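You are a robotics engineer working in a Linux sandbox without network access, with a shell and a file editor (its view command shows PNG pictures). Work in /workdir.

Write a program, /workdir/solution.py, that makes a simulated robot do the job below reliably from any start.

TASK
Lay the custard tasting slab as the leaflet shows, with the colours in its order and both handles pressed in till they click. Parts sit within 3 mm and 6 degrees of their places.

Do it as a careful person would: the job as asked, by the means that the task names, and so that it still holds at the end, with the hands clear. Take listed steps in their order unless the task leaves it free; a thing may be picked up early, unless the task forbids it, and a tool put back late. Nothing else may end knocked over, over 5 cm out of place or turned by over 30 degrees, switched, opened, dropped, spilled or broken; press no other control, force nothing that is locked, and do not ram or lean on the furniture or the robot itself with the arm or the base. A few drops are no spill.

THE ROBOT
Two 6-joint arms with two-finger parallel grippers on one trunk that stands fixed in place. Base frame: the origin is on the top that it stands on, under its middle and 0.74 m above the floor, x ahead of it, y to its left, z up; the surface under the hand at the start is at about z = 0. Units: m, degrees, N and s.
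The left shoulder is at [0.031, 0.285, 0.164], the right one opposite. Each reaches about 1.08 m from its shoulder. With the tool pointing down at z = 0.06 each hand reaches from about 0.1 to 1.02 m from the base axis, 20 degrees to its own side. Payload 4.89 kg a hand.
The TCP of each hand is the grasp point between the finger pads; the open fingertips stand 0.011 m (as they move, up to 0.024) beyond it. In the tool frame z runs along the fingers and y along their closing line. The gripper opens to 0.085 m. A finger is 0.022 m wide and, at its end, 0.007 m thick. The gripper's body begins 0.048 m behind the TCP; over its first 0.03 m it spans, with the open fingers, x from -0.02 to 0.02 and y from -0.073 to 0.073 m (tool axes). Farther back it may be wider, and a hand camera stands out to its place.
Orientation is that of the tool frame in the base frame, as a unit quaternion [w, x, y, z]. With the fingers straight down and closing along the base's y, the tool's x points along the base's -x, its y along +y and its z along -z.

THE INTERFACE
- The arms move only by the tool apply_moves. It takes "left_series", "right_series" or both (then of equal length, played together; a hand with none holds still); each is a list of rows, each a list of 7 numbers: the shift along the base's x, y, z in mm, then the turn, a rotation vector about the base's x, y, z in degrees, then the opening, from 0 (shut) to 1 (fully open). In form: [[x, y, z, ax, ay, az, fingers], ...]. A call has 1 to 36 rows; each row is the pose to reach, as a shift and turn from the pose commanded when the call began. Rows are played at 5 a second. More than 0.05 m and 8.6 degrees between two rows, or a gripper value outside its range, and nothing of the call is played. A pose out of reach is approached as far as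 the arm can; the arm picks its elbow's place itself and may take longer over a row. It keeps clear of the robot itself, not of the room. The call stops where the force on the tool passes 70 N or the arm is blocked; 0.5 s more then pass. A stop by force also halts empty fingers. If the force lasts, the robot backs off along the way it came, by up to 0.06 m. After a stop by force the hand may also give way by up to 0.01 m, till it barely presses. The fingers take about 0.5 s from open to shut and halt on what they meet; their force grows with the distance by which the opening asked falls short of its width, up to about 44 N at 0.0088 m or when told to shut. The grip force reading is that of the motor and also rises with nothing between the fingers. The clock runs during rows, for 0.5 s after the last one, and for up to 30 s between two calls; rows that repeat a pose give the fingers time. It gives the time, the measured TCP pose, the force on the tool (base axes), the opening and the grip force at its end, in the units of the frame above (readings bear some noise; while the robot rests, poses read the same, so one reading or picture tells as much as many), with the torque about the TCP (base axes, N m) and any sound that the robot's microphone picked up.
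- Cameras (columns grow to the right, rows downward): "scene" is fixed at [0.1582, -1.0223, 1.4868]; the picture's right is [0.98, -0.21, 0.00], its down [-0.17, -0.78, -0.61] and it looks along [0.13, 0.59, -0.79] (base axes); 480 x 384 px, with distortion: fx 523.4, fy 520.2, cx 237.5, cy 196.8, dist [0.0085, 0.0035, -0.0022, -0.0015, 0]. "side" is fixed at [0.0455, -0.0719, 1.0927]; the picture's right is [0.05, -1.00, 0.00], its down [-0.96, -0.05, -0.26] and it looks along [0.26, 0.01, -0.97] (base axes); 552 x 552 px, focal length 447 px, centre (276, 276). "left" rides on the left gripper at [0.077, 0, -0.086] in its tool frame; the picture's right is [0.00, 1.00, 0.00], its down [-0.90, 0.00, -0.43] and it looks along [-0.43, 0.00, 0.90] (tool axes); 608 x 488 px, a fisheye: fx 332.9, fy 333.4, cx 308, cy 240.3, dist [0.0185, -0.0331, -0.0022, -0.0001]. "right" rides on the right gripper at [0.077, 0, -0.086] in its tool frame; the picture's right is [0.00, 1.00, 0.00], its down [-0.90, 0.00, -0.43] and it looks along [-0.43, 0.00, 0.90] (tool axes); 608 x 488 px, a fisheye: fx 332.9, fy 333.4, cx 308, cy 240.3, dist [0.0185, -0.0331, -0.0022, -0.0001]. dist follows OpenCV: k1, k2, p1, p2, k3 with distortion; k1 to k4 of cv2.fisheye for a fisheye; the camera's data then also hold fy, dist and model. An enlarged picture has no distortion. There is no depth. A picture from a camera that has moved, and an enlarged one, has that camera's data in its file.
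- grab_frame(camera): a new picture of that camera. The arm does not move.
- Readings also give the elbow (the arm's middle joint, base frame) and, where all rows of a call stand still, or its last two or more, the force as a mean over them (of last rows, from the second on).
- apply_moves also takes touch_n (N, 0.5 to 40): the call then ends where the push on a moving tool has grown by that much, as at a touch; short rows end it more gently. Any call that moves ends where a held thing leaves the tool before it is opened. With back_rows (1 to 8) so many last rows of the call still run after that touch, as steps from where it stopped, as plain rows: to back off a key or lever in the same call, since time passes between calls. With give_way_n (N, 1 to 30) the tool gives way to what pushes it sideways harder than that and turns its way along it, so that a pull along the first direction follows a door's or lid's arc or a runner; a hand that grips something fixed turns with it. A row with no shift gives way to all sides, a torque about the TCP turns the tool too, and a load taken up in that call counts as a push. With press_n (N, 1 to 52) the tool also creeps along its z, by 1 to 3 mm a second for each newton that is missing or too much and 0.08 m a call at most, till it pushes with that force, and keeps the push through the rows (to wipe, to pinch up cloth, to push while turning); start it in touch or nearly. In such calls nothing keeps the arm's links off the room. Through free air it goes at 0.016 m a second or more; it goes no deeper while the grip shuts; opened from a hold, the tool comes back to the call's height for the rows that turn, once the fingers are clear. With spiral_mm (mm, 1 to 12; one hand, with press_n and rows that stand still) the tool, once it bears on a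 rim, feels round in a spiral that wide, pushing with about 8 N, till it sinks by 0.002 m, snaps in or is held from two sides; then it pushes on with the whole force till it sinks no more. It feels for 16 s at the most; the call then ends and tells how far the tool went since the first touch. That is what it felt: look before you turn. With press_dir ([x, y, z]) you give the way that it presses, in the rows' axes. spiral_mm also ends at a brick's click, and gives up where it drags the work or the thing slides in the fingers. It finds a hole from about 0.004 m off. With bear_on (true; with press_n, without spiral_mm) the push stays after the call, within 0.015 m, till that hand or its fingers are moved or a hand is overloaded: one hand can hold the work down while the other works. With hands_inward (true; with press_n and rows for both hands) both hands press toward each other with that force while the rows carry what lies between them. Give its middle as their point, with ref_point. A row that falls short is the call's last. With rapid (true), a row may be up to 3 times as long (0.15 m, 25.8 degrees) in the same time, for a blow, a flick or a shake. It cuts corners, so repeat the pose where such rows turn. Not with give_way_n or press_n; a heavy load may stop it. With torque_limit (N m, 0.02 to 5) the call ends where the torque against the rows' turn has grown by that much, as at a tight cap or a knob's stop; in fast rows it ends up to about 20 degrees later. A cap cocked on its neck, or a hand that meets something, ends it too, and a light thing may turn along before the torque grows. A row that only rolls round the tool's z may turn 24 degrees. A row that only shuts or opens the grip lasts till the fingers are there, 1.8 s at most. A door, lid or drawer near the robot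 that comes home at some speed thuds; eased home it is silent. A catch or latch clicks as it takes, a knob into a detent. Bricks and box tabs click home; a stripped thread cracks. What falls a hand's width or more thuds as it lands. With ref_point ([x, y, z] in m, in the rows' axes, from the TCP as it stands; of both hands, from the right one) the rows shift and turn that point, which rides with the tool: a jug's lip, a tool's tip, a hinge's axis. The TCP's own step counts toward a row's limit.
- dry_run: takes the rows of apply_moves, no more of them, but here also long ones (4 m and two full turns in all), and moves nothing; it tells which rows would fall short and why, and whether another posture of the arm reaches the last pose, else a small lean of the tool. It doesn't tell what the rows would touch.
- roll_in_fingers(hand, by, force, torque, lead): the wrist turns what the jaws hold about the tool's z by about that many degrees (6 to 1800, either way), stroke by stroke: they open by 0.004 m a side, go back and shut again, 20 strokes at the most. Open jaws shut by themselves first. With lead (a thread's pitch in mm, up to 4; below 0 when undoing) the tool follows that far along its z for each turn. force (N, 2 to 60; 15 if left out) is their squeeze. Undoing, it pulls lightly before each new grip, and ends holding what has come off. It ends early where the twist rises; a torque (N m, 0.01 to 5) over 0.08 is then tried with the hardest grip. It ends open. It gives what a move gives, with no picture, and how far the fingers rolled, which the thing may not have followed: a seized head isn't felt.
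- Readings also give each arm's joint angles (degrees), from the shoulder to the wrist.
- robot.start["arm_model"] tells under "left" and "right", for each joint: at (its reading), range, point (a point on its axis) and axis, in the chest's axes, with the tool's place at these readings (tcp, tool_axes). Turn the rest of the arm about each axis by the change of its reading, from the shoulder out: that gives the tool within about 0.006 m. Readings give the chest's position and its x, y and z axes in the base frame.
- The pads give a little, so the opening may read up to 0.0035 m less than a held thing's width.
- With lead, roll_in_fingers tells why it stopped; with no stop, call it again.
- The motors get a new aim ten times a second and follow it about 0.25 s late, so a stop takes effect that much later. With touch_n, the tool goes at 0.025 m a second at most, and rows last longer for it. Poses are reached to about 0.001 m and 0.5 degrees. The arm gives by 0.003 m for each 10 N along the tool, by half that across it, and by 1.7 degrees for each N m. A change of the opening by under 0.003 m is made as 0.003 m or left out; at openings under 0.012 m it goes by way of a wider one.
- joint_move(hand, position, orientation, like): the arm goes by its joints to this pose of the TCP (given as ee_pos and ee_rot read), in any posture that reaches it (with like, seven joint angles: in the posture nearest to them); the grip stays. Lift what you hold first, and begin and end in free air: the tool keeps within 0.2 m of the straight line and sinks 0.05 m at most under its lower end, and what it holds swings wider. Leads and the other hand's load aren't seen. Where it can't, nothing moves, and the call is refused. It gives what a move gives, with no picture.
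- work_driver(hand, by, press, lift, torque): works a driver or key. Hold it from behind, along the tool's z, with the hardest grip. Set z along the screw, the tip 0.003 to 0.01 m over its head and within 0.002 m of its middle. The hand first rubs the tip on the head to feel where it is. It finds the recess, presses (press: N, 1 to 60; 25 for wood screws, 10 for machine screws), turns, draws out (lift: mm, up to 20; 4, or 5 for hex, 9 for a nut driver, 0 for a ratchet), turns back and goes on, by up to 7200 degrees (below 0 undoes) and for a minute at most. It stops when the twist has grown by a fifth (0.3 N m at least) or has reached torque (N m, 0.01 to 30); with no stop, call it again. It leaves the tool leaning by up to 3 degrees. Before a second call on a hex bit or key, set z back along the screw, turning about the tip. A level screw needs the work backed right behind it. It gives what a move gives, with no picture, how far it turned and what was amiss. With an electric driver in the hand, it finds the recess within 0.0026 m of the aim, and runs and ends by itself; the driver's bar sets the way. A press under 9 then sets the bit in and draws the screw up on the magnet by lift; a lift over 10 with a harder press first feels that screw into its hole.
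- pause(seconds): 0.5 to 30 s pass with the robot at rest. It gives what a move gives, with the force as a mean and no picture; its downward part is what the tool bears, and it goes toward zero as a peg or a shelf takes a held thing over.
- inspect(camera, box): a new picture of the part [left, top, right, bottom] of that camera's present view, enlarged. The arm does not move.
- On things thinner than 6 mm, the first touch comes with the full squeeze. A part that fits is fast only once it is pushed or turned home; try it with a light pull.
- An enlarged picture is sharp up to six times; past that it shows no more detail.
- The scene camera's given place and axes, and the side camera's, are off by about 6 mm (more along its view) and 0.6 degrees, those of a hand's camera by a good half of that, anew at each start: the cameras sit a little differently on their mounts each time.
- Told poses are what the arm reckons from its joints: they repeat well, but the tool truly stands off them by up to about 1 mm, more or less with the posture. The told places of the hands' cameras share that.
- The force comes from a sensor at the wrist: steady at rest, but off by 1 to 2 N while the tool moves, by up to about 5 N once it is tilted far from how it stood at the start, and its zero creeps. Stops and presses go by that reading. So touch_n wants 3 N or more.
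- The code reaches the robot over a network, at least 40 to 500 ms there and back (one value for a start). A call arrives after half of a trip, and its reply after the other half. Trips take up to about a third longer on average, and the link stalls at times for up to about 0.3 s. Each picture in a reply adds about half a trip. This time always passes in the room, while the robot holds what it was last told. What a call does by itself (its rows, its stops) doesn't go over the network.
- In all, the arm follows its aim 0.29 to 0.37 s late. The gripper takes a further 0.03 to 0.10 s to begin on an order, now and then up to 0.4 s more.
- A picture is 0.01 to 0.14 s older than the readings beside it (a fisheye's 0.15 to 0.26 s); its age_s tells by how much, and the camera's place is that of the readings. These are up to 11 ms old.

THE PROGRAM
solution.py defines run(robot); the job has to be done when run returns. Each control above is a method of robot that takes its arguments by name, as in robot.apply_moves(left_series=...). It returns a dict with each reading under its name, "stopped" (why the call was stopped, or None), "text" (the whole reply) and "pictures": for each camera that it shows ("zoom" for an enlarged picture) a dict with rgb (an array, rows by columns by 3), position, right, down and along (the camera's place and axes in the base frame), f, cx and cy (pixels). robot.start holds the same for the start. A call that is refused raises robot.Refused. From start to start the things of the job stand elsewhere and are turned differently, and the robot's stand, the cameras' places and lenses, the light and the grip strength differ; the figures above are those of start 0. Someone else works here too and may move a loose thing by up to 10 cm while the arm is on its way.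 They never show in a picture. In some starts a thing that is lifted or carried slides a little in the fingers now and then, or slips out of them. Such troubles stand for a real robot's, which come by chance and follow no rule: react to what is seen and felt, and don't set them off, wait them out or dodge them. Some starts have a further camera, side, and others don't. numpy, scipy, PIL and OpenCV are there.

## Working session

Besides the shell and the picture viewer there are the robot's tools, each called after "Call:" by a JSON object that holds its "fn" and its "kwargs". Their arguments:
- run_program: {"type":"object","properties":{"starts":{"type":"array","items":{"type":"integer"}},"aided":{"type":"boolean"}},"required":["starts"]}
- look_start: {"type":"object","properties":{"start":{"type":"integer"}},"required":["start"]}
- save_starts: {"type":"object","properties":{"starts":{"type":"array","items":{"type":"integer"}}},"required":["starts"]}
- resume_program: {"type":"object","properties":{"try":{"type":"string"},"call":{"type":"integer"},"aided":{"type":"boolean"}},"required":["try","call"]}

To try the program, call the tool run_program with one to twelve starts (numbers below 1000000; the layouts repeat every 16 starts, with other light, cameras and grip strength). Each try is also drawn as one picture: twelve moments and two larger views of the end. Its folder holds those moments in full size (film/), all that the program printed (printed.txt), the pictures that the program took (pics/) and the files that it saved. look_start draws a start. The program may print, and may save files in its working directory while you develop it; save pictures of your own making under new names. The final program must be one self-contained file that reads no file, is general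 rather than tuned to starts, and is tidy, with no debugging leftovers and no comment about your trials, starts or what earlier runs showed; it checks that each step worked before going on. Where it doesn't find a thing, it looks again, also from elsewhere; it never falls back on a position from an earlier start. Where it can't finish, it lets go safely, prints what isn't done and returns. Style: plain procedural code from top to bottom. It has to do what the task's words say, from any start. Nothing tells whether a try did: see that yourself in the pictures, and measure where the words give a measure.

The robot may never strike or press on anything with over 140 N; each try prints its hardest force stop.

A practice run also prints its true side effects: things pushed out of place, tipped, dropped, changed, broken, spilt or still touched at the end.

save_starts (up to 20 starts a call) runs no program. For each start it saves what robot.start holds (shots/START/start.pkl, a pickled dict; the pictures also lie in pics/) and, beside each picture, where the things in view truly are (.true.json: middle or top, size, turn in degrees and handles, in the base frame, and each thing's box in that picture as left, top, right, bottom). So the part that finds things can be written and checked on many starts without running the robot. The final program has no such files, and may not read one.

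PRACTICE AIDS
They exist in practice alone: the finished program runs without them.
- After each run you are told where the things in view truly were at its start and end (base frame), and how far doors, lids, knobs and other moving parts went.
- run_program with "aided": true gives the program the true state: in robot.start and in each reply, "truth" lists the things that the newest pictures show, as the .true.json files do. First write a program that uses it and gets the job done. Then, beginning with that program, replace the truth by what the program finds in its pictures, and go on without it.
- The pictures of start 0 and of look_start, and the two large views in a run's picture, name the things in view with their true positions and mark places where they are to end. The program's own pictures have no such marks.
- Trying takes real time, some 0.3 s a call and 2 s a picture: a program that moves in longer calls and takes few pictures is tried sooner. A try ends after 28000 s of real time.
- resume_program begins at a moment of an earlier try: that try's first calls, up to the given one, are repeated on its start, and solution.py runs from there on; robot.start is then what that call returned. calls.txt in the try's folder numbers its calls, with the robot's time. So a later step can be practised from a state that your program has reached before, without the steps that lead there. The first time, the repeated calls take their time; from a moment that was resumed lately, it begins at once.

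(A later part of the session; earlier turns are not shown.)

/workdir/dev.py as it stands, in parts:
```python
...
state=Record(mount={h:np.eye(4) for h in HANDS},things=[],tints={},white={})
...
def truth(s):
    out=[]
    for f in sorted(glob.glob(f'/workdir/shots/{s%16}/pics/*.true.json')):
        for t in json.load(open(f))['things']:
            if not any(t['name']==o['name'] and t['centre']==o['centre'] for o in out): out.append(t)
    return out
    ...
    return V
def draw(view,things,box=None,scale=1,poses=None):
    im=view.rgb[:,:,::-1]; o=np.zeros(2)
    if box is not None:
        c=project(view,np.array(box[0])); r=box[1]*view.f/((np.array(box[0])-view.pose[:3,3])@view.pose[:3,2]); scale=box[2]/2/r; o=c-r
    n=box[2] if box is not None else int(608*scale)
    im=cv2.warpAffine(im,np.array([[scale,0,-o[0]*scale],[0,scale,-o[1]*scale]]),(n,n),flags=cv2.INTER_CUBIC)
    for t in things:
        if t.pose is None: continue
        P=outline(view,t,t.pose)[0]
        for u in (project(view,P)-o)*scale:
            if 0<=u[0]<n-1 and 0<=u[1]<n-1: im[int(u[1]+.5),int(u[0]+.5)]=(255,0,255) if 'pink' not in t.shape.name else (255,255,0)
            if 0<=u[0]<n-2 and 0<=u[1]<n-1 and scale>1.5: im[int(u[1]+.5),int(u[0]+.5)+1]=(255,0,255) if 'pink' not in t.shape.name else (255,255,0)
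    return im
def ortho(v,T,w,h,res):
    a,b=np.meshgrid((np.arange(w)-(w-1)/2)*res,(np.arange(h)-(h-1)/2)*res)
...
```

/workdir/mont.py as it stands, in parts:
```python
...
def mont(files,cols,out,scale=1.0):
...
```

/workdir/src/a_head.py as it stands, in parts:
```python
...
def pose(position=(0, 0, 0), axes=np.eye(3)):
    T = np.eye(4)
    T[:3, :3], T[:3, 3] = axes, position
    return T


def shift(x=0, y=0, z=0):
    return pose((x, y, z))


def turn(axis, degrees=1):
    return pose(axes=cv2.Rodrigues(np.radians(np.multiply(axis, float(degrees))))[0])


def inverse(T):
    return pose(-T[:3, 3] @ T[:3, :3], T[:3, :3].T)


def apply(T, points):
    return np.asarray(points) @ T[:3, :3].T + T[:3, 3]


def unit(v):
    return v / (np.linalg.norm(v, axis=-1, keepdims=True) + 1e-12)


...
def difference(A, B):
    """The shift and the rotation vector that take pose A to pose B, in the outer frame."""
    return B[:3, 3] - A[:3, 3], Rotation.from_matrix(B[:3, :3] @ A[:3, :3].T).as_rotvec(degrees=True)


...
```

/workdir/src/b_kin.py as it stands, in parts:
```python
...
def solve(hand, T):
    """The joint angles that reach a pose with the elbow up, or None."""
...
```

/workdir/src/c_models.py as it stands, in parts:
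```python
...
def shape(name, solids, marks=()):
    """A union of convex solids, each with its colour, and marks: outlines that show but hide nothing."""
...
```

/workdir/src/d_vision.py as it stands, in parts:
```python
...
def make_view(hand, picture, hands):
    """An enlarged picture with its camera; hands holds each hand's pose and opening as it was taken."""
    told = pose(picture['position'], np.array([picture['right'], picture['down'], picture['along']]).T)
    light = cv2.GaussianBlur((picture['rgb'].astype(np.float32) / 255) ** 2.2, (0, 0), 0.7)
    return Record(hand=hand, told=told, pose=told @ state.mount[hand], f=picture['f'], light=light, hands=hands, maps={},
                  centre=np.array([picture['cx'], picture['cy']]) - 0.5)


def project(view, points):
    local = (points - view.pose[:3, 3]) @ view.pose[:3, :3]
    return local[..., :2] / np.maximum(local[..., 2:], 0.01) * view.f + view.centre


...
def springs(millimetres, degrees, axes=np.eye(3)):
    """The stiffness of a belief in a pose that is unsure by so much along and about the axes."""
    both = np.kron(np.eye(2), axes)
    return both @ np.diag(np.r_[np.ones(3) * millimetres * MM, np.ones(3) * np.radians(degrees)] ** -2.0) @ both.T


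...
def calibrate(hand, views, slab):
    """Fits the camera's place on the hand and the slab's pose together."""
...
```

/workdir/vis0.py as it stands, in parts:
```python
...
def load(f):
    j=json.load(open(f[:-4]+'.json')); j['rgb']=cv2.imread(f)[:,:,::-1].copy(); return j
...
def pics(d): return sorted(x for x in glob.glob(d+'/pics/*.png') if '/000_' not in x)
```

View /workdir/start0/pics/000_side.png

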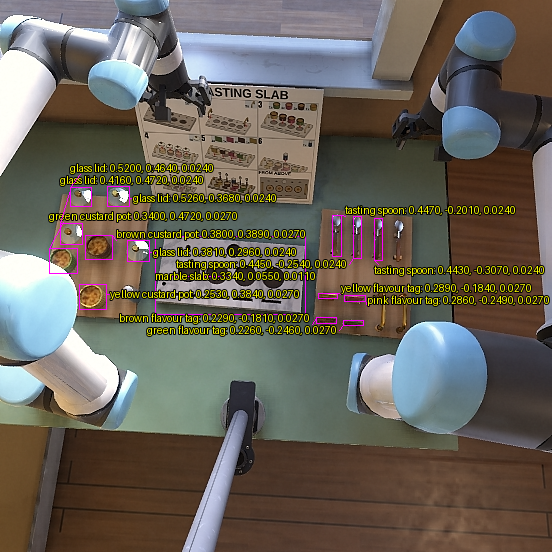

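```bash
cd /workdir && cat mont.py vis0.py && ls runs runs/007_start16 runs/007_start16/pics | head -150 && cat shots/0/pics/000_side.true.json | head -c 1500
```

```text
import sys,cv2,numpy as np
def mont(files,cols,out,scale=1.0):
    ims=[cv2.imread(f) if isinstance(f,str) else f for f in files]
    ims=[cv2.resize(i,None,fx=scale,fy=scale,interpolation=cv2.INTER_CUBIC if scale>1 else cv2.INTER_AREA) for i in ims]
    h=max(i.shape[0] for i in ims); w=max(i.shape[1] for i in ims)
    rows=(len(ims)+cols-1)//cols
    M=np.zeros((rows*h,cols*w,3),np.uint8)
    for k,i in enumerate(ims):
        r,c=divmod(k,cols); M[r*h:r*h+i.shape[0],c*w:c*w+i.shape[1]]=i
    cv2.imwrite(out,M)
if __name__=='__main__':
    mont(sys.argv[4:],int(sys.argv[2]),sys.argv[1],float(sys.argv[3]))
import numpy as np, cv2, json, glob
from scipy.spatial.transform import Rotation as Rot
def load(f):
    j=json.load(open(f[:-4]+'.json')); j['rgb']=cv2.imread(f)[:,:,::-1].copy(); return j
def mkview(p,cal=np.zeros(6)):
    R=np.array([p['right'],p['down'],p['along']],float).T
    U,_,V=np.linalg.svd(R); R=U@V
    return dict(rgb=p['rgb'],R0=R,c0=np.array(p['position'],float),R=R@Rot.from_rotvec(cal[3:]).as_matrix(),c=np.array(p['position'])+R@cal[:3],
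      f=np.array([p['f'],p.get('fy',p['f'])]),pp=np.array([p['cx'],p['cy']]),dist=p.get('dist') if p.get('model')=='fisheye' else None)
def project(v,X):
    q=(X-v['c'])@v['R']
    if v['dist'] is None: return q[...,:2]/np.maximum(q[...,2:],1e-3)*v['f']+v['pp']-v.get('h',0.5)
    r=np.hypot(q[...,0],q[...,1])+1e-12; t=np.arctan2(r,q[...,2]); t2=t*t; k=v['dist']
    return q[...,:2]*(t*(1+t2*(k[0]+t2*(k[1]+t2*(k[2]+t2*k[3]))))/r)[...,None]*v['f']+v['pp']-v.get('h',0.5)
def ortho(v,o,ex,ey,w,h,res):
    u,w_=np.meshgrid((np.arange(w)-(w-1)/2)*res,(np.arange(h)-(h-1)/2)*res)
    X=np.array(o)+u[...,None]*np.array(ex)+w_[...,None]*np.array(ey)
    m=project(v,X).astype(np.float32)
    return cv2.remap(v['rgb'],m[...,0],m[...,1],cv2.INTER_CUBIC)
def pics(d): return sorted(x for x in glob.glob(d+'/pics/*.png') if '/000_' not in x)
runs:
002_start0
003_start0
004_start0
005_start1
005_start2
005_start3
005_start4
005_start5
005_start6
005_start7
005_start8
006_start10
006_start11
006_start12
006_start13
006_start14
006_start15
006_start16
006_start9
007_start16
008_start16
009_start16
010_start17
011_start18
011_start19
011_start20
011_start21
011_start22
011_start23
011_start25
011_start26
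011_start27
011_start30
011_start31
011_start33

runs/007_start16:
calls.txt
film
film.png
pics
printed.txt
solution.py

runs/007_start16/pics:
000_left.json
000_left.png
000_right.json
000_right.png
000_scene.json
000_scene.png
000_side.json
000_side.png
005_zoom.json
005_zoom.png
006_left.json
006_left.png
010_zoom.json
010_zoom.png
011_left.json
011_left.png
015_zoom.json
015_zoom.png
016_left.json
016_left.png
019_zoom.json
019_zoom.png
020_left.json
020_left.png
024_zoom.json
024_zoom.png
025_left.json
025_left.png
030_zoom.json
030_zoom.png
033_zoom.json
033_zoom.png
035_zoom.json
035_zoom.png
038_zoom.json
038_zoom.png
040_zoom.json
040_zoom.png
043_zoom.json
043_zoom.png
045_zoom.json
045_zoom.png
048_zoom.json
048_zoom.png
050_zoom.json
050_zoom.png
053_zoom.json
053_zoom.png
057_zoom.json
057_zoom.png
058_right.json
058_right.png
062_zoom.json
062_zoom.png
063_right.json
063_right.png
067_zoom.json
067_zoom.png
068_right.json
068_right.png
071_zoom.json
071_zoom.png
072_right.json
072_right.png
076_zoom.json
076_zoom.png
077_right.json
077_right.png
084_zoom.json
084_zoom.png
086_zoom.json
086_zoom.png
089_zoom.json
089_zoom.png
091_zoom.json
091_zoom.png
094_zoom.json
094_zoom.png
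096_zoom.json
096_zoom.png
099_zoom.json
099_zoom.png
105_zoom.json
105_zoom.png
107_zoom.json
107_zoom.png
110_zoom.json
110_zoom.png
112_zoom.json
112_zoom.png
114_zoom.json
114_zoom.png
117_zoom.json
117_zoom.png
124_zoom.json
124_zoom.png
125_left.json
125_left.png
127_zoom.json
127_zoom.png
129_left.json
129_left.png
131_zoom.json
131_zoom.png
{"time_s": 0.0, "things": [{"name": "marble slab", "centre": [0.334, 0.055, 0.011], "size": [0.356, 0.17, 0.022], "yaw": -91.0, "tilt": 0, "foot_top_z": [0.0, 0.022], "box": [155, 236, 305, 314]}, {"name": "yellow custard pot", "centre": [0.253, 0.384, 0.027], "size": [0.056, 0.055, 0.036], "yaw": -90.0, "tilt": 0, "foot_top_z": [0.009, 0.045], "box": [79, 284, 106, 309]}, {"name": "yellow flavour tag", "centre": [0.289, -0.184, 0.027], "size": [0.044, 0.003, 0.036], "yaw": -92.0, "tilt": 0, "foot_top_z": [0.009, 0.045], "box": [318, 293, 337, 298]}, {"name": "brown custard pot", "centre": [0.38, 0.389, 0.027], "size": [0.056, 0.055, 0.036], "yaw": -30.0, "tilt": 0, "foot_top_z": [0.009, 0.045], "box": [85, 235, 112, 259]}, {"name": "brown flavour tag", "centre": [0.229, -0.181, 0.027], "size": [0.044, 0.003, 0.036], "yaw": -92.0, "tilt": 0, "foot_top_z": [0.009, 0.045], "box": [316, 317, 336, 323]}, {"name": "pink custard pot", "centre": [0.253, 0.472, 0.027], "size": [0.056, 0.055, 0.036], "yaw": -90.0, "tilt": 0, "foot_top_z": [0.009, 0.045]}, {"name": "pink flavour tag", "centre": [0.286, -0.249, 0.027], "size": [0.044, 0.003, 0.036], "yaw": -92.0, "tilt": 0, "foot_top_z": [0.009, 0.045], "box": [344, 295, 365, 301]}, {"name": "green custard pot", "centre": [0.34, 0.472, 0.027], "size": [0.056, 0.055, 0.036], "yaw": -90.0, "tilt": 0, "foot_top_z": [0.009, 0.045], "box": [49, 248, 77, 273]}, {"name": "green flavour tag", "centre":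 [0.226, -0.246, 0.027], "size": [0.044, 0.
```

```bash
cd /workdir && python -c "
from vis0 import *
from mont import mont
P=pics('runs/007_start16')
for i,p in enumerate(P): print(i,p.split('/')[-1],end='; ')
mont([P[i] for i in (30,31,32,33,34,35,36,37,38,39,40,41)],4,'v/m.png',0.62)
"; ls runs/007_start16/pics | tail -30; cat t1.py
```

```text
0 005_zoom.png; 1 006_left.png; 2 010_zoom.png; 3 011_left.png; 4 015_zoom.png; 5 016_left.png; 6 019_zoom.png; 7 020_left.png; 8 024_zoom.png; 9 025_left.png; 10 030_zoom.png; 11 033_zoom.png; 12 035_zoom.png; 13 038_zoom.png; 14 040_zoom.png; 15 043_zoom.png; 16 045_zoom.png; 17 048_zoom.png; 18 050_zoom.png; 19 053_zoom.png; 20 057_zoom.png; 21 058_right.png; 22 062_zoom.png; 23 063_right.png; 24 067_zoom.png; 25 068_right.png; 26 071_zoom.png; 27 072_right.png; 28 076_zoom.png; 29 077_right.png; 30 084_zoom.png; 31 086_zoom.png; 32 089_zoom.png; 33 091_zoom.png; 34 094_zoom.png; 35 096_zoom.png; 36 099_zoom.png; 37 105_zoom.png; 38 107_zoom.png; 39 110_zoom.png; 40 112_zoom.png; 41 114_zoom.png; 42 117_zoom.png; 43 124_zoom.png; 44 125_left.png; 45 127_zoom.png; 46 129_left.png; 47 131_zoom.png; 48 132_left.png; 49 134_zoom.png; 50 135_left.png; 51 137_zoom.png; 52 139_left.png; 53 141_zoom.png; 54 142_right.png; 55 144_zoom.png; 56 145_right.png; 117_zoom.json
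117_zoom.png
124_zoom.json
124_zoom.png
125_left.json
125_left.png
127_zoom.json
127_zoom.png
129_left.json
129_left.png
131_zoom.json
131_zoom.png
132_left.json
132_left.png
134_zoom.json
134_zoom.png
135_left.json
135_left.png
137_zoom.json
137_zoom.png
139_left.json
139_left.png
141_zoom.json
141_zoom.png
142_right.json
142_right.png
144_zoom.json
144_zoom.png
145_right.json
145_right.png
from dev import *
import dev
cal={}
for s in STARTS:
    state.mount={h:np.eye(4) for h in HANDS}; V=loadviews(s); t=[t for t in truth(s) if 'slab' in t['name']][0]
    for h in HANDS:
        slab=Record(shape=SLAB,pose=shift(*t['centre'][:2],.022)@turn(Z,t['yaw'])@shift(.002,-.002)); t0=time.time()
        q=calibrate(h,[v for v in V if v.hand==h and v.tag=='slab'],slab); o,r=difference(np.eye(4),state.mount[h]); o2,r2=difference(np.eye(4),slab.pose)
        print(s,h,(o*1e3).round(1),r.round(2),(o2*1e3).round(1),r2.round(2),t['centre'][:2],t['yaw'],round(q,2),round(time.time()-t0,2))
        cal[s,h]=state.mount[h],slab.pose
pickle.dump(cal,open('cal.pkl','wb'))
```

View /workdir/v/m.png

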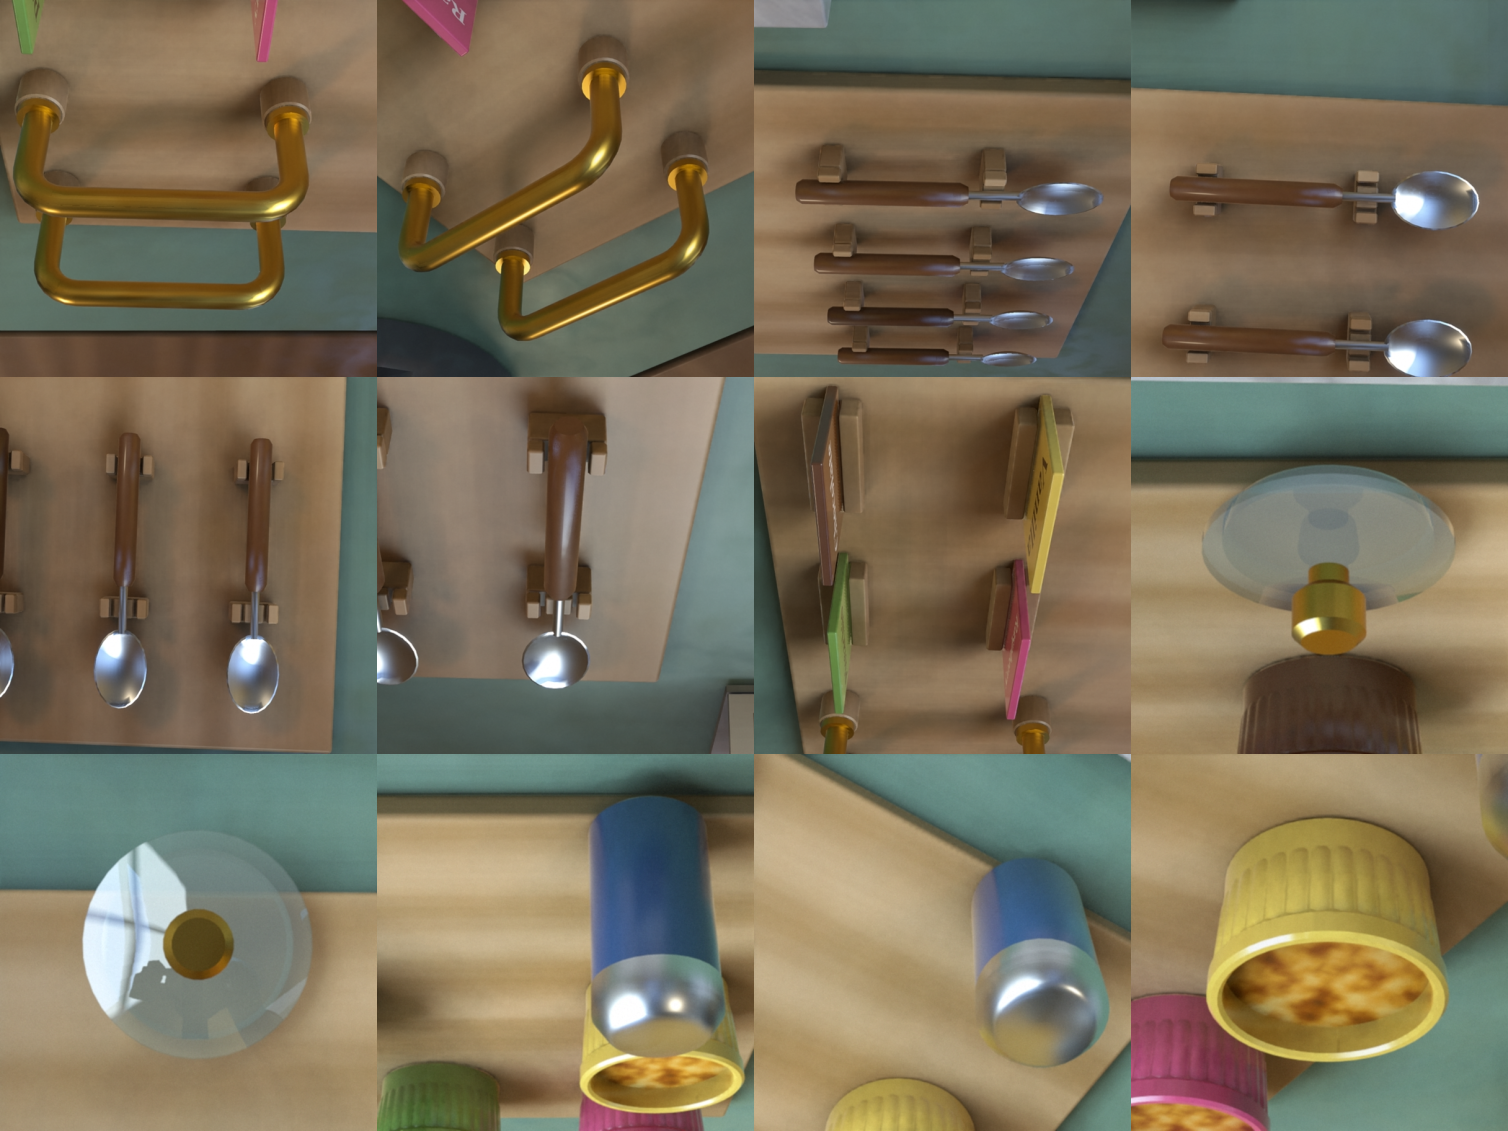

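```bash
cd /workdir && cat > t4.py <<'EOF'
from dev import *
import vis0
P=vis0.pics('runs/007_start16')
def mk(i,h):
    p=vis0.load(P[i]); v=make_view(h,p,[]); v.rgb=p['rgb']; return v
TR=truth(0); st=TR[0]; SL={}
for h,idx in (('left',(0,2,4,6,8)),('right',(20,22,24,26,28))):
    V=[mk(i,h) for i in idx]; slab=Record(shape=SLAB,pose=shift(*st['centre'][:2],.022)@turn(Z,st['yaw']))
    q=calibrate(h,V,slab); SL[h]=slab.pose
    if __name__=='__main__': print(h,q,difference(np.eye(4),state.mount[h]),slab.pose[:3,3])
V={i:mk(i,'right' if i<37 else 'left') for i in range(30,43)}
def centre_hit(v,z):
    e,d=v.pose[:3,3],v.pose[:3,2]; return e+d*(z-e[2])/d[2]
if __name__=='__main__':
    for i,v in V.items(): print(i,v.pose[:3,3].round(3),centre_hit(v,.025).round(3))
    for t in TR: print(t['name'],t['centre'],t['size'],t['yaw'],t['tilt'],t['foot_top_z'])
EOF
python t4.py
```

```text
left 0.972972972972973 (array([-0.00255288,  0.00047034, -0.00746746]), array([ 0.08419253,  0.14214267, -0.1690758 ])) [0.33348014 0.05482415 0.02263464]
right 0.9694104560622915 (array([ 0.00083015, -0.00114689,  0.0021973 ]), array([ 0.04387424, -0.05456494, -0.43005259])) [0.33471312 0.05422013 0.02235591]
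30 [ 0.266 -0.152  0.187] [ 0.267 -0.346  0.025]
31 [ 0.375 -0.207  0.202] [ 0.26  -0.342  0.025]
32 [ 0.447 -0.005  0.159] [ 0.446 -0.196  0.025]
33 [ 0.446 -0.2    0.262] [ 0.446 -0.199  0.025]
34 [ 0.445 -0.231  0.262] [ 0.444 -0.229  0.025]
35 [ 0.262 -0.199  0.177] [ 0.442 -0.2    0.025]
36 [ 0.262 -0.046  0.195] [ 0.261 -0.216  0.025]
37 [0.383 0.081 0.145] [0.382 0.289 0.025]
38 [0.383 0.296 0.268] [0.383 0.296 0.025]
39 [0.288 0.081 0.165] [0.286 0.322 0.025]
40 [0.349 0.189 0.255] [0.283 0.304 0.025]
41 [0.356 0.21  0.171] [0.252 0.389 0.025]
42 [0.381 0.2   0.187] [0.381 0.393 0.025]
marble slab [0.334, 0.055, 0.011] [0.356, 0.17, 0.022] -91.0 0 [0.0, 0.022]
yellow custard pot [0.253, 0.384, 0.027] [0.056, 0.055, 0.036] -90.0 0 [0.009, 0.045]
yellow flavour tag [0.289, -0.184, 0.027] [0.044, 0.003, 0.036] -92.0 0 [0.009, 0.045]
brown custard pot [0.38, 0.389, 0.027] [0.056, 0.055, 0.036] -30.0 0 [0.009, 0.045]
brown flavour tag [0.229, -0.181, 0.027] [0.044, 0.003, 0.036] -92.0 0 [0.009, 0.045]
pink custard pot [0.253, 0.472, 0.027] [0.056, 0.055, 0.036] -90.0 0 [0.009, 0.045]
pink flavour tag [0.286, -0.249, 0.027] [0.044, 0.003, 0.036] -92.0 0 [0.009, 0.045]
green custard pot [0.34, 0.472, 0.027] [0.056, 0.055, 0.036] -90.0 0 [0.009, 0.045]
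green flavour tag [0.226, -0.246, 0.027] [0.044, 0.003, 0.036] -92.0 0 [0.009, 0.045]
glass lid [0.416, 0.472, 0.024] [0.056, 0.055, 0.03] -90.0 0 [0.009, 0.039]
glass lid [0.52, 0.464, 0.024] [0.056, 0.055, 0.03] 21.0 0 [0.009, 0.039]
glass lid [0.381, 0.296, 0.024] [0.056, 0.055, 0.03] 97.0 0 [0.009, 0.039]
glass lid [0.526, 0.368, 0.024] [0.056, 0.055, 0.03] -172.0 0 [0.009, 0.039]
tasting spoon [0.447, -0.201, 0.024] [0.021, 0.009, 0.109] -92.0 90 [0.019, 0.028]
tasting spoon [0.445, -0.254, 0.024] [0.021, 0.009, 0.109] -92.0 90 [0.019, 0.028]
tasting spoon [0.443, -0.307, 0.024] [0.021, 0.009, 0.109] -92.0 90 [0.019, 0.028]
```

```bash
cd /workdir && cat > t5.py <<'EOF'
from t4 import *
B=pose()
def F(shape,T,idx,st=springs(4,3),reaches=(5,3,2,1.3,1,1)):
    t=Record(shape=shape,pose=T); t.pose,q=fit(t,[V[i] for i in idx],T,st,reaches); o,r=difference(T,t.pose); print(shape.name,t.pose[:3,3].round(4),(o*1e3).round(1),r.round(1),round(q,2)); return t
flat=springs((5,5,1),(.3,.3,5))
lid=F(LID,shift(.381,.296,.0096),(37,38),flat)
sh=F(SHAKER,shift(.285,.292,.0096),(39,40),springs((15,15,1),(.3,.3,5)),(9,7,5,3,2,1.3,1))
pot=F(POTS['yellow'],shift(.253,.384,.0096),(41,),flat)
pot2=F(POTS['brown'],shift(.380,.389,.0096),(42,),flat)
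sp=F(SPOON,shift(.447,-.201,.024)@turn(Z,-92)@turn(X,-90),(32,33,34,35))
bd=F(BOARDS['right'],shift(.368,-.2595,0)@turn(Z,-92),range(30,37),springs((10,10,1),(.3,.3,5)),(9,7,5,3,2,1.3,1))
hd=F(HANDLE,bd.pose@shift(.04,-.1,.055),(30,31))
tg=F(TAGS['yellow'],shift(.289,-.184,.009)@turn(Z,-92),(36,))
if __name__=='__main__':
  def D(i,t,r,more=()): return draw(V[i],[t,*more],(apply(t.pose,t.shape.middle),r,500))
  mont([D(37,lid,.035),D(38,lid,.035),D(39,sh,.038),D(40,sh,.038),D(41,pot,.036),D(42,pot2,.036)],3,'v/m.png')
  mont([D(32,sp,.06),D(33,sp,.06),D(35,sp,.06,[bd]),D(30,hd,.055,[bd]),D(31,hd,.055,[bd]),D(36,tg,.05,[bd])],3,'v/m2.png')
EOF
python t5.py
```

```text
lid [0.3806 0.2959 0.0099] [-0.4 -0.1  0.3] [ 0.2  0.  -1.2] 1.0
shaker [0.2909 0.294  0.0103] [5.9 2.  0.7] [ 0.  -0.  -0.4] 0.38
yellow pot [0.252  0.3845 0.0086] [-1.   0.5 -1. ] [ 0.3  0.2 -0.7] 0.98
brown pot [0.3793 0.3895 0.0086] [-0.7  0.5 -1. ] [ 0.4 -0.  -1.3] 0.98
spoon [ 0.4472 -0.2017  0.0236] [ 0.2 -0.7 -0.4] [ 2.4  0.3 -0.1] 0.91
board [ 0.361  -0.2625 -0.0006] [-7.  -3.  -0.6] [-0.1 -0.1 -0.2] 0.47
handle [ 0.2568 -0.3     0.0524] [-2.6 -1.5 -1.8] [-2.9 -0.5 -0.4] 0.43
yellow tag [ 0.2905 -0.1883  0.0118] [ 1.5 -4.3  2.8] [-2.  -3.  -0.6] 0.97
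```

View /workdir/v/m.png

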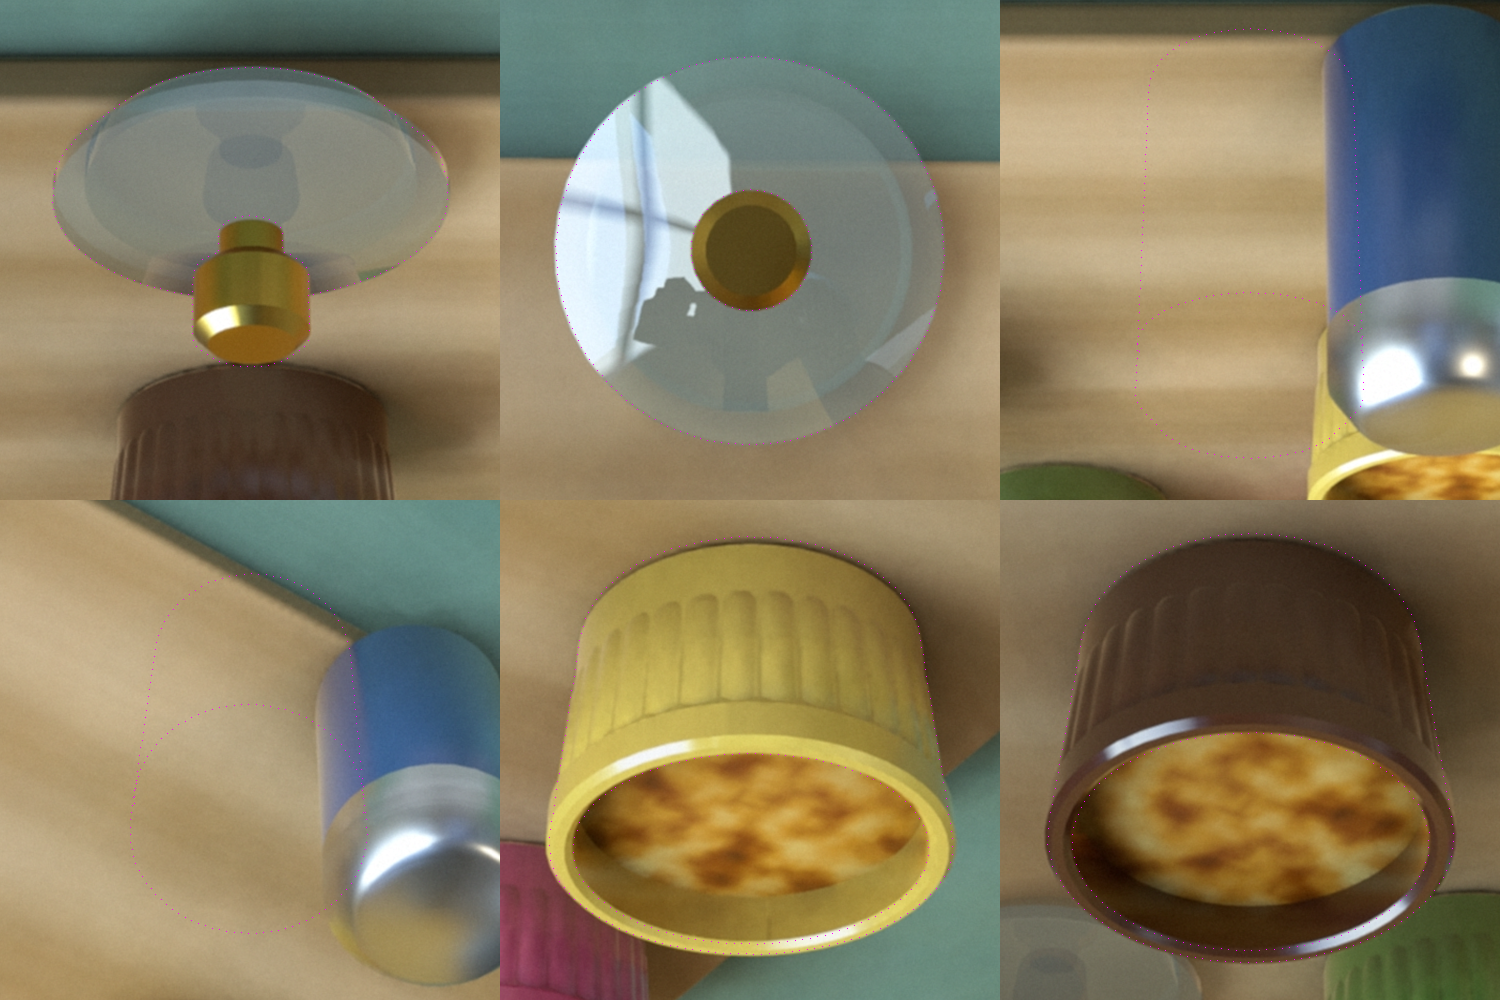

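View /workdir/v/m2.png

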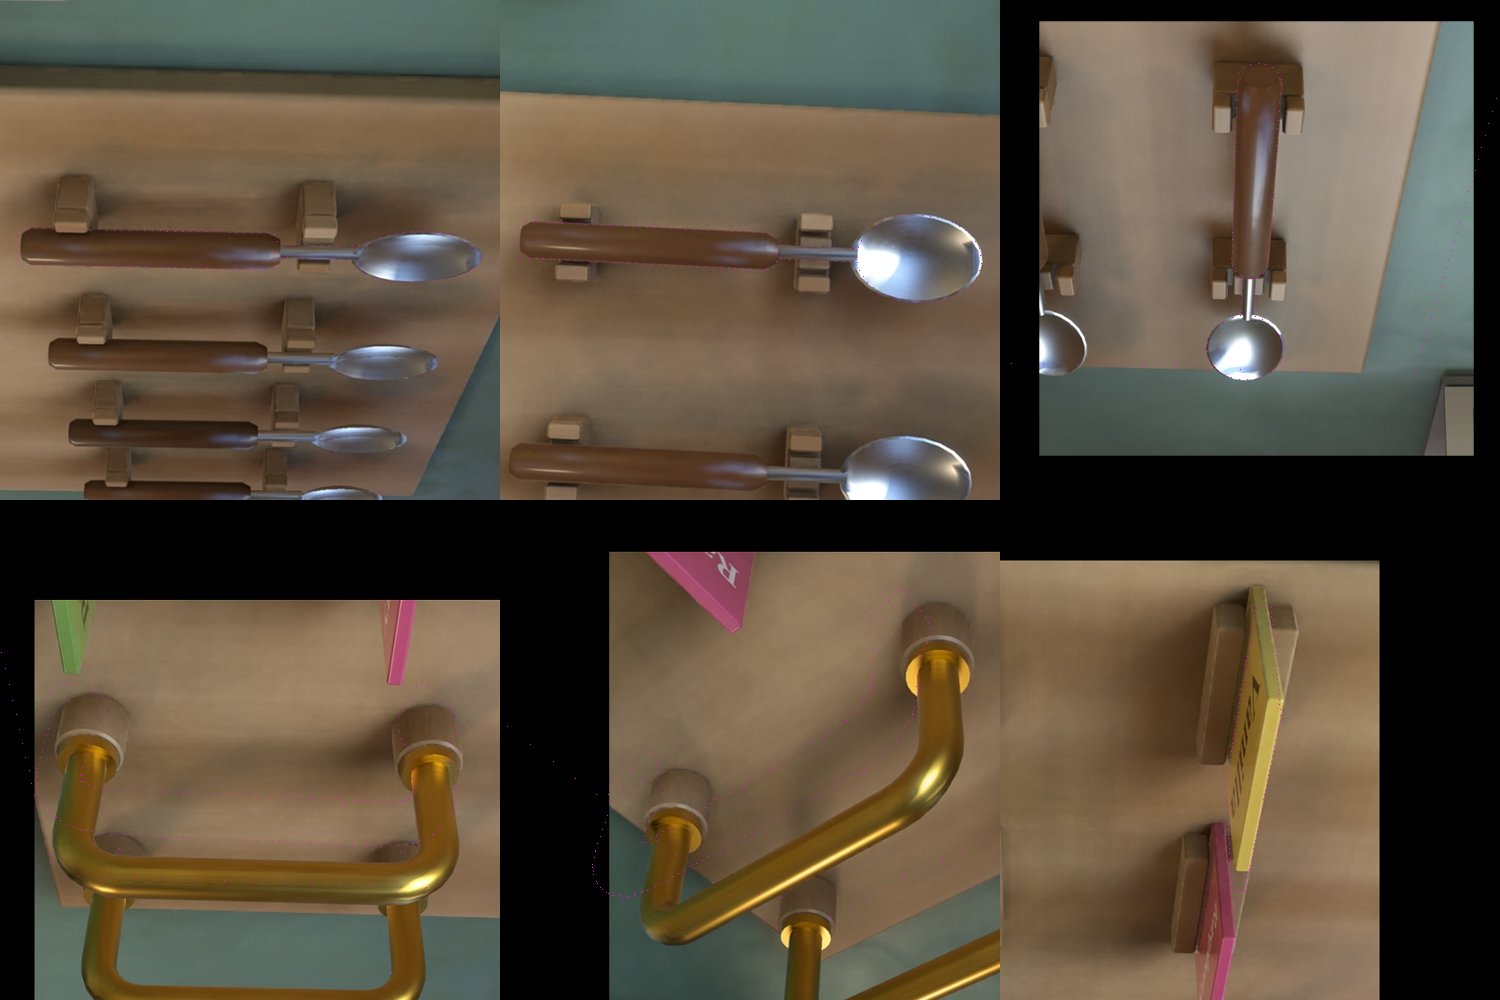

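```bash
cd /workdir && python - <<'EOF'
import re
s=open('dev.py').read()
a=s.index("        for u in (project(view,P)-o)*scale:"); b=s.index("    return im\ndef ortho")
s=s[:a]+"""        for u in (project(view,P)-o)*scale:
            if 0<=u[0]<n-1 and 0<=u[1]<n-1: cv2.circle(im,(int(u[0]*16),int(u[1]*16)),int(16*dot),(255,0,255) if 'pink' not in t.shape.name else (255,255,0),-1,cv2.LINE_AA,4)
"""+s[b:]
s=s.replace("scale=1,poses=None","scale=1,dot=0.8")
s+='''
def ray(v,u): return unit(v.pose[:3,:3]@np.r_[(np.array(u)-v.centre)/v.f,1])
def tri(*vu):
    A=np.zeros((3,3)); b=np.zeros(3)
    for v,u in vu:
        d=ray(v,u); M=np.eye(3)-np.outer(d,d); A+=M; b+=M@v.pose[:3,3]
    return np.linalg.solve(A,b)
def hit(v,u,z):
    e,d=v.pose[:3,3],ray(v,u); return e+d*(z-e[2])/d[2]
'''
open('dev.py','w').write(s)
EOF
cat > t6.py <<'EOF'
from t4 import *
k=1/.62
print(tri((V[30],(40*k,112*k)),(V[31],(44*k,192*k))),tri((V[30],(287*k,115*k)),(V[31],(227*k,83*k))))
print(hit(V[31],(135*k,267*k),.024),hit(V[31],(308*k,178*k),.024))
print(tri((V[39],((659-377)*k,(1030-754)*k)),(V[40],((1045-754)*k,(1030-754)*k))))
print('board corners',hit(V[34],(331*k,(752-377)*k),.009),hit(V[35],((657-377)*k,(681-377)*k),.009),hit(V[32],((1069-754)*k,358*k),.009), hit(V[31],((531-377)*k,277*k),.009),hit(V[30],(18*k,222*k),.009))
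EOF
python t6.py
```

```text
[ 0.21876439 -0.31118935  0.02308171] [ 0.29826629 -0.31543343  0.02063019]
[ 0.21500882 -0.36337956  0.024     ] [ 0.29556195 -0.36550372  0.024     ]
[0.26258776 0.28975523 0.06883069]
board corners [ 0.52355298 -0.16756409  0.009     ] [ 0.52387257 -0.16777129  0.009     ] [ 0.52342657 -0.40102789  0.009     ] [ 0.20328713 -0.38701196  0.009     ] [ 0.19614625 -0.38698711  0.009     ]
```

```bash
cd /workdir && sed -i 's/shift(.285,.292,.0096)/shift(.2626,.2898,.0096)/; s/shift(.368,-.2595,0)/shift(.36,-.2795,0)/' t5.py && python - <<'EOF'
s=open('/workdir/t5.py').read()
a=s.index("  mont([D(37")
s=s[:a]+"""  mont([D(39,sh,.038),D(40,sh,.038),D(35,sp,.06,[bd]),D(30,hd,.055,[bd]),D(31,hd,.055,[bd]),D(36,tg,.07,[bd])],3,'v/m2.png')
  print((apply(inverse(bd.pose),[[ 0.21876439,-0.31118935,0.02308171],[ 0.29826629,-0.31543343,0.02063019],[ 0.21500882,-0.36337956,0.024],[0.29556195,-0.36550372,0.024]]+[t['centre'] for t in TR if 'tag' in t['name'] or 'spoon' in t['name']])*1e3).round(1))
"""
open('/workdir/t5.py','w').write(s)
EOF
python t5.py
```

```text
lid [0.3806 0.2959 0.0099] [-0.4 -0.1  0.3] [ 0.2  0.  -1.2] 1.0
shaker [0.2633 0.2883 0.011 ] [ 0.7 -1.5  1.4] [-0.1 -0.   5.9] 0.84
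yellow pot [0.252  0.3845 0.0086] [-1.   0.5 -1. ] [ 0.3  0.2 -0.7] 0.98
brown pot [0.3793 0.3895 0.0086] [-0.7  0.5 -1. ] [ 0.4 -0.  -1.3] 0.98
spoon [ 0.4472 -0.2017  0.0236] [ 0.2 -0.7 -0.4] [ 2.4  0.3 -0.1] 0.91
board [ 0.3603 -0.2788 -0.0009] [ 0.3  0.7 -0.9] [ 0.3 -0.3 -0.4] 0.75
handle [ 0.2585 -0.3143  0.0573] [0.  0.6 4. ] [2.5 0.1 0.4] 0.87
yellow tag [ 0.2905 -0.1883  0.0118] [ 1.5 -4.3  2.8] [-2.  -3.  -0.6] 0.97
[[  38.1 -140.    24.9]
 [  39.   -60.4   22. ]
 [  90.4 -141.6   26.1]
 [  89.2  -61.    25.7]
 [ -91.9  -75.    27.8]
 [ -92.5 -135.1   28.2]
 [ -26.9  -75.4   28.2]
 [ -27.4 -135.4   28.5]
 [ -81.4   83.5   24. ]
 [ -28.4   83.7   24.3]
 [  24.6   83.9   24.6]]
```

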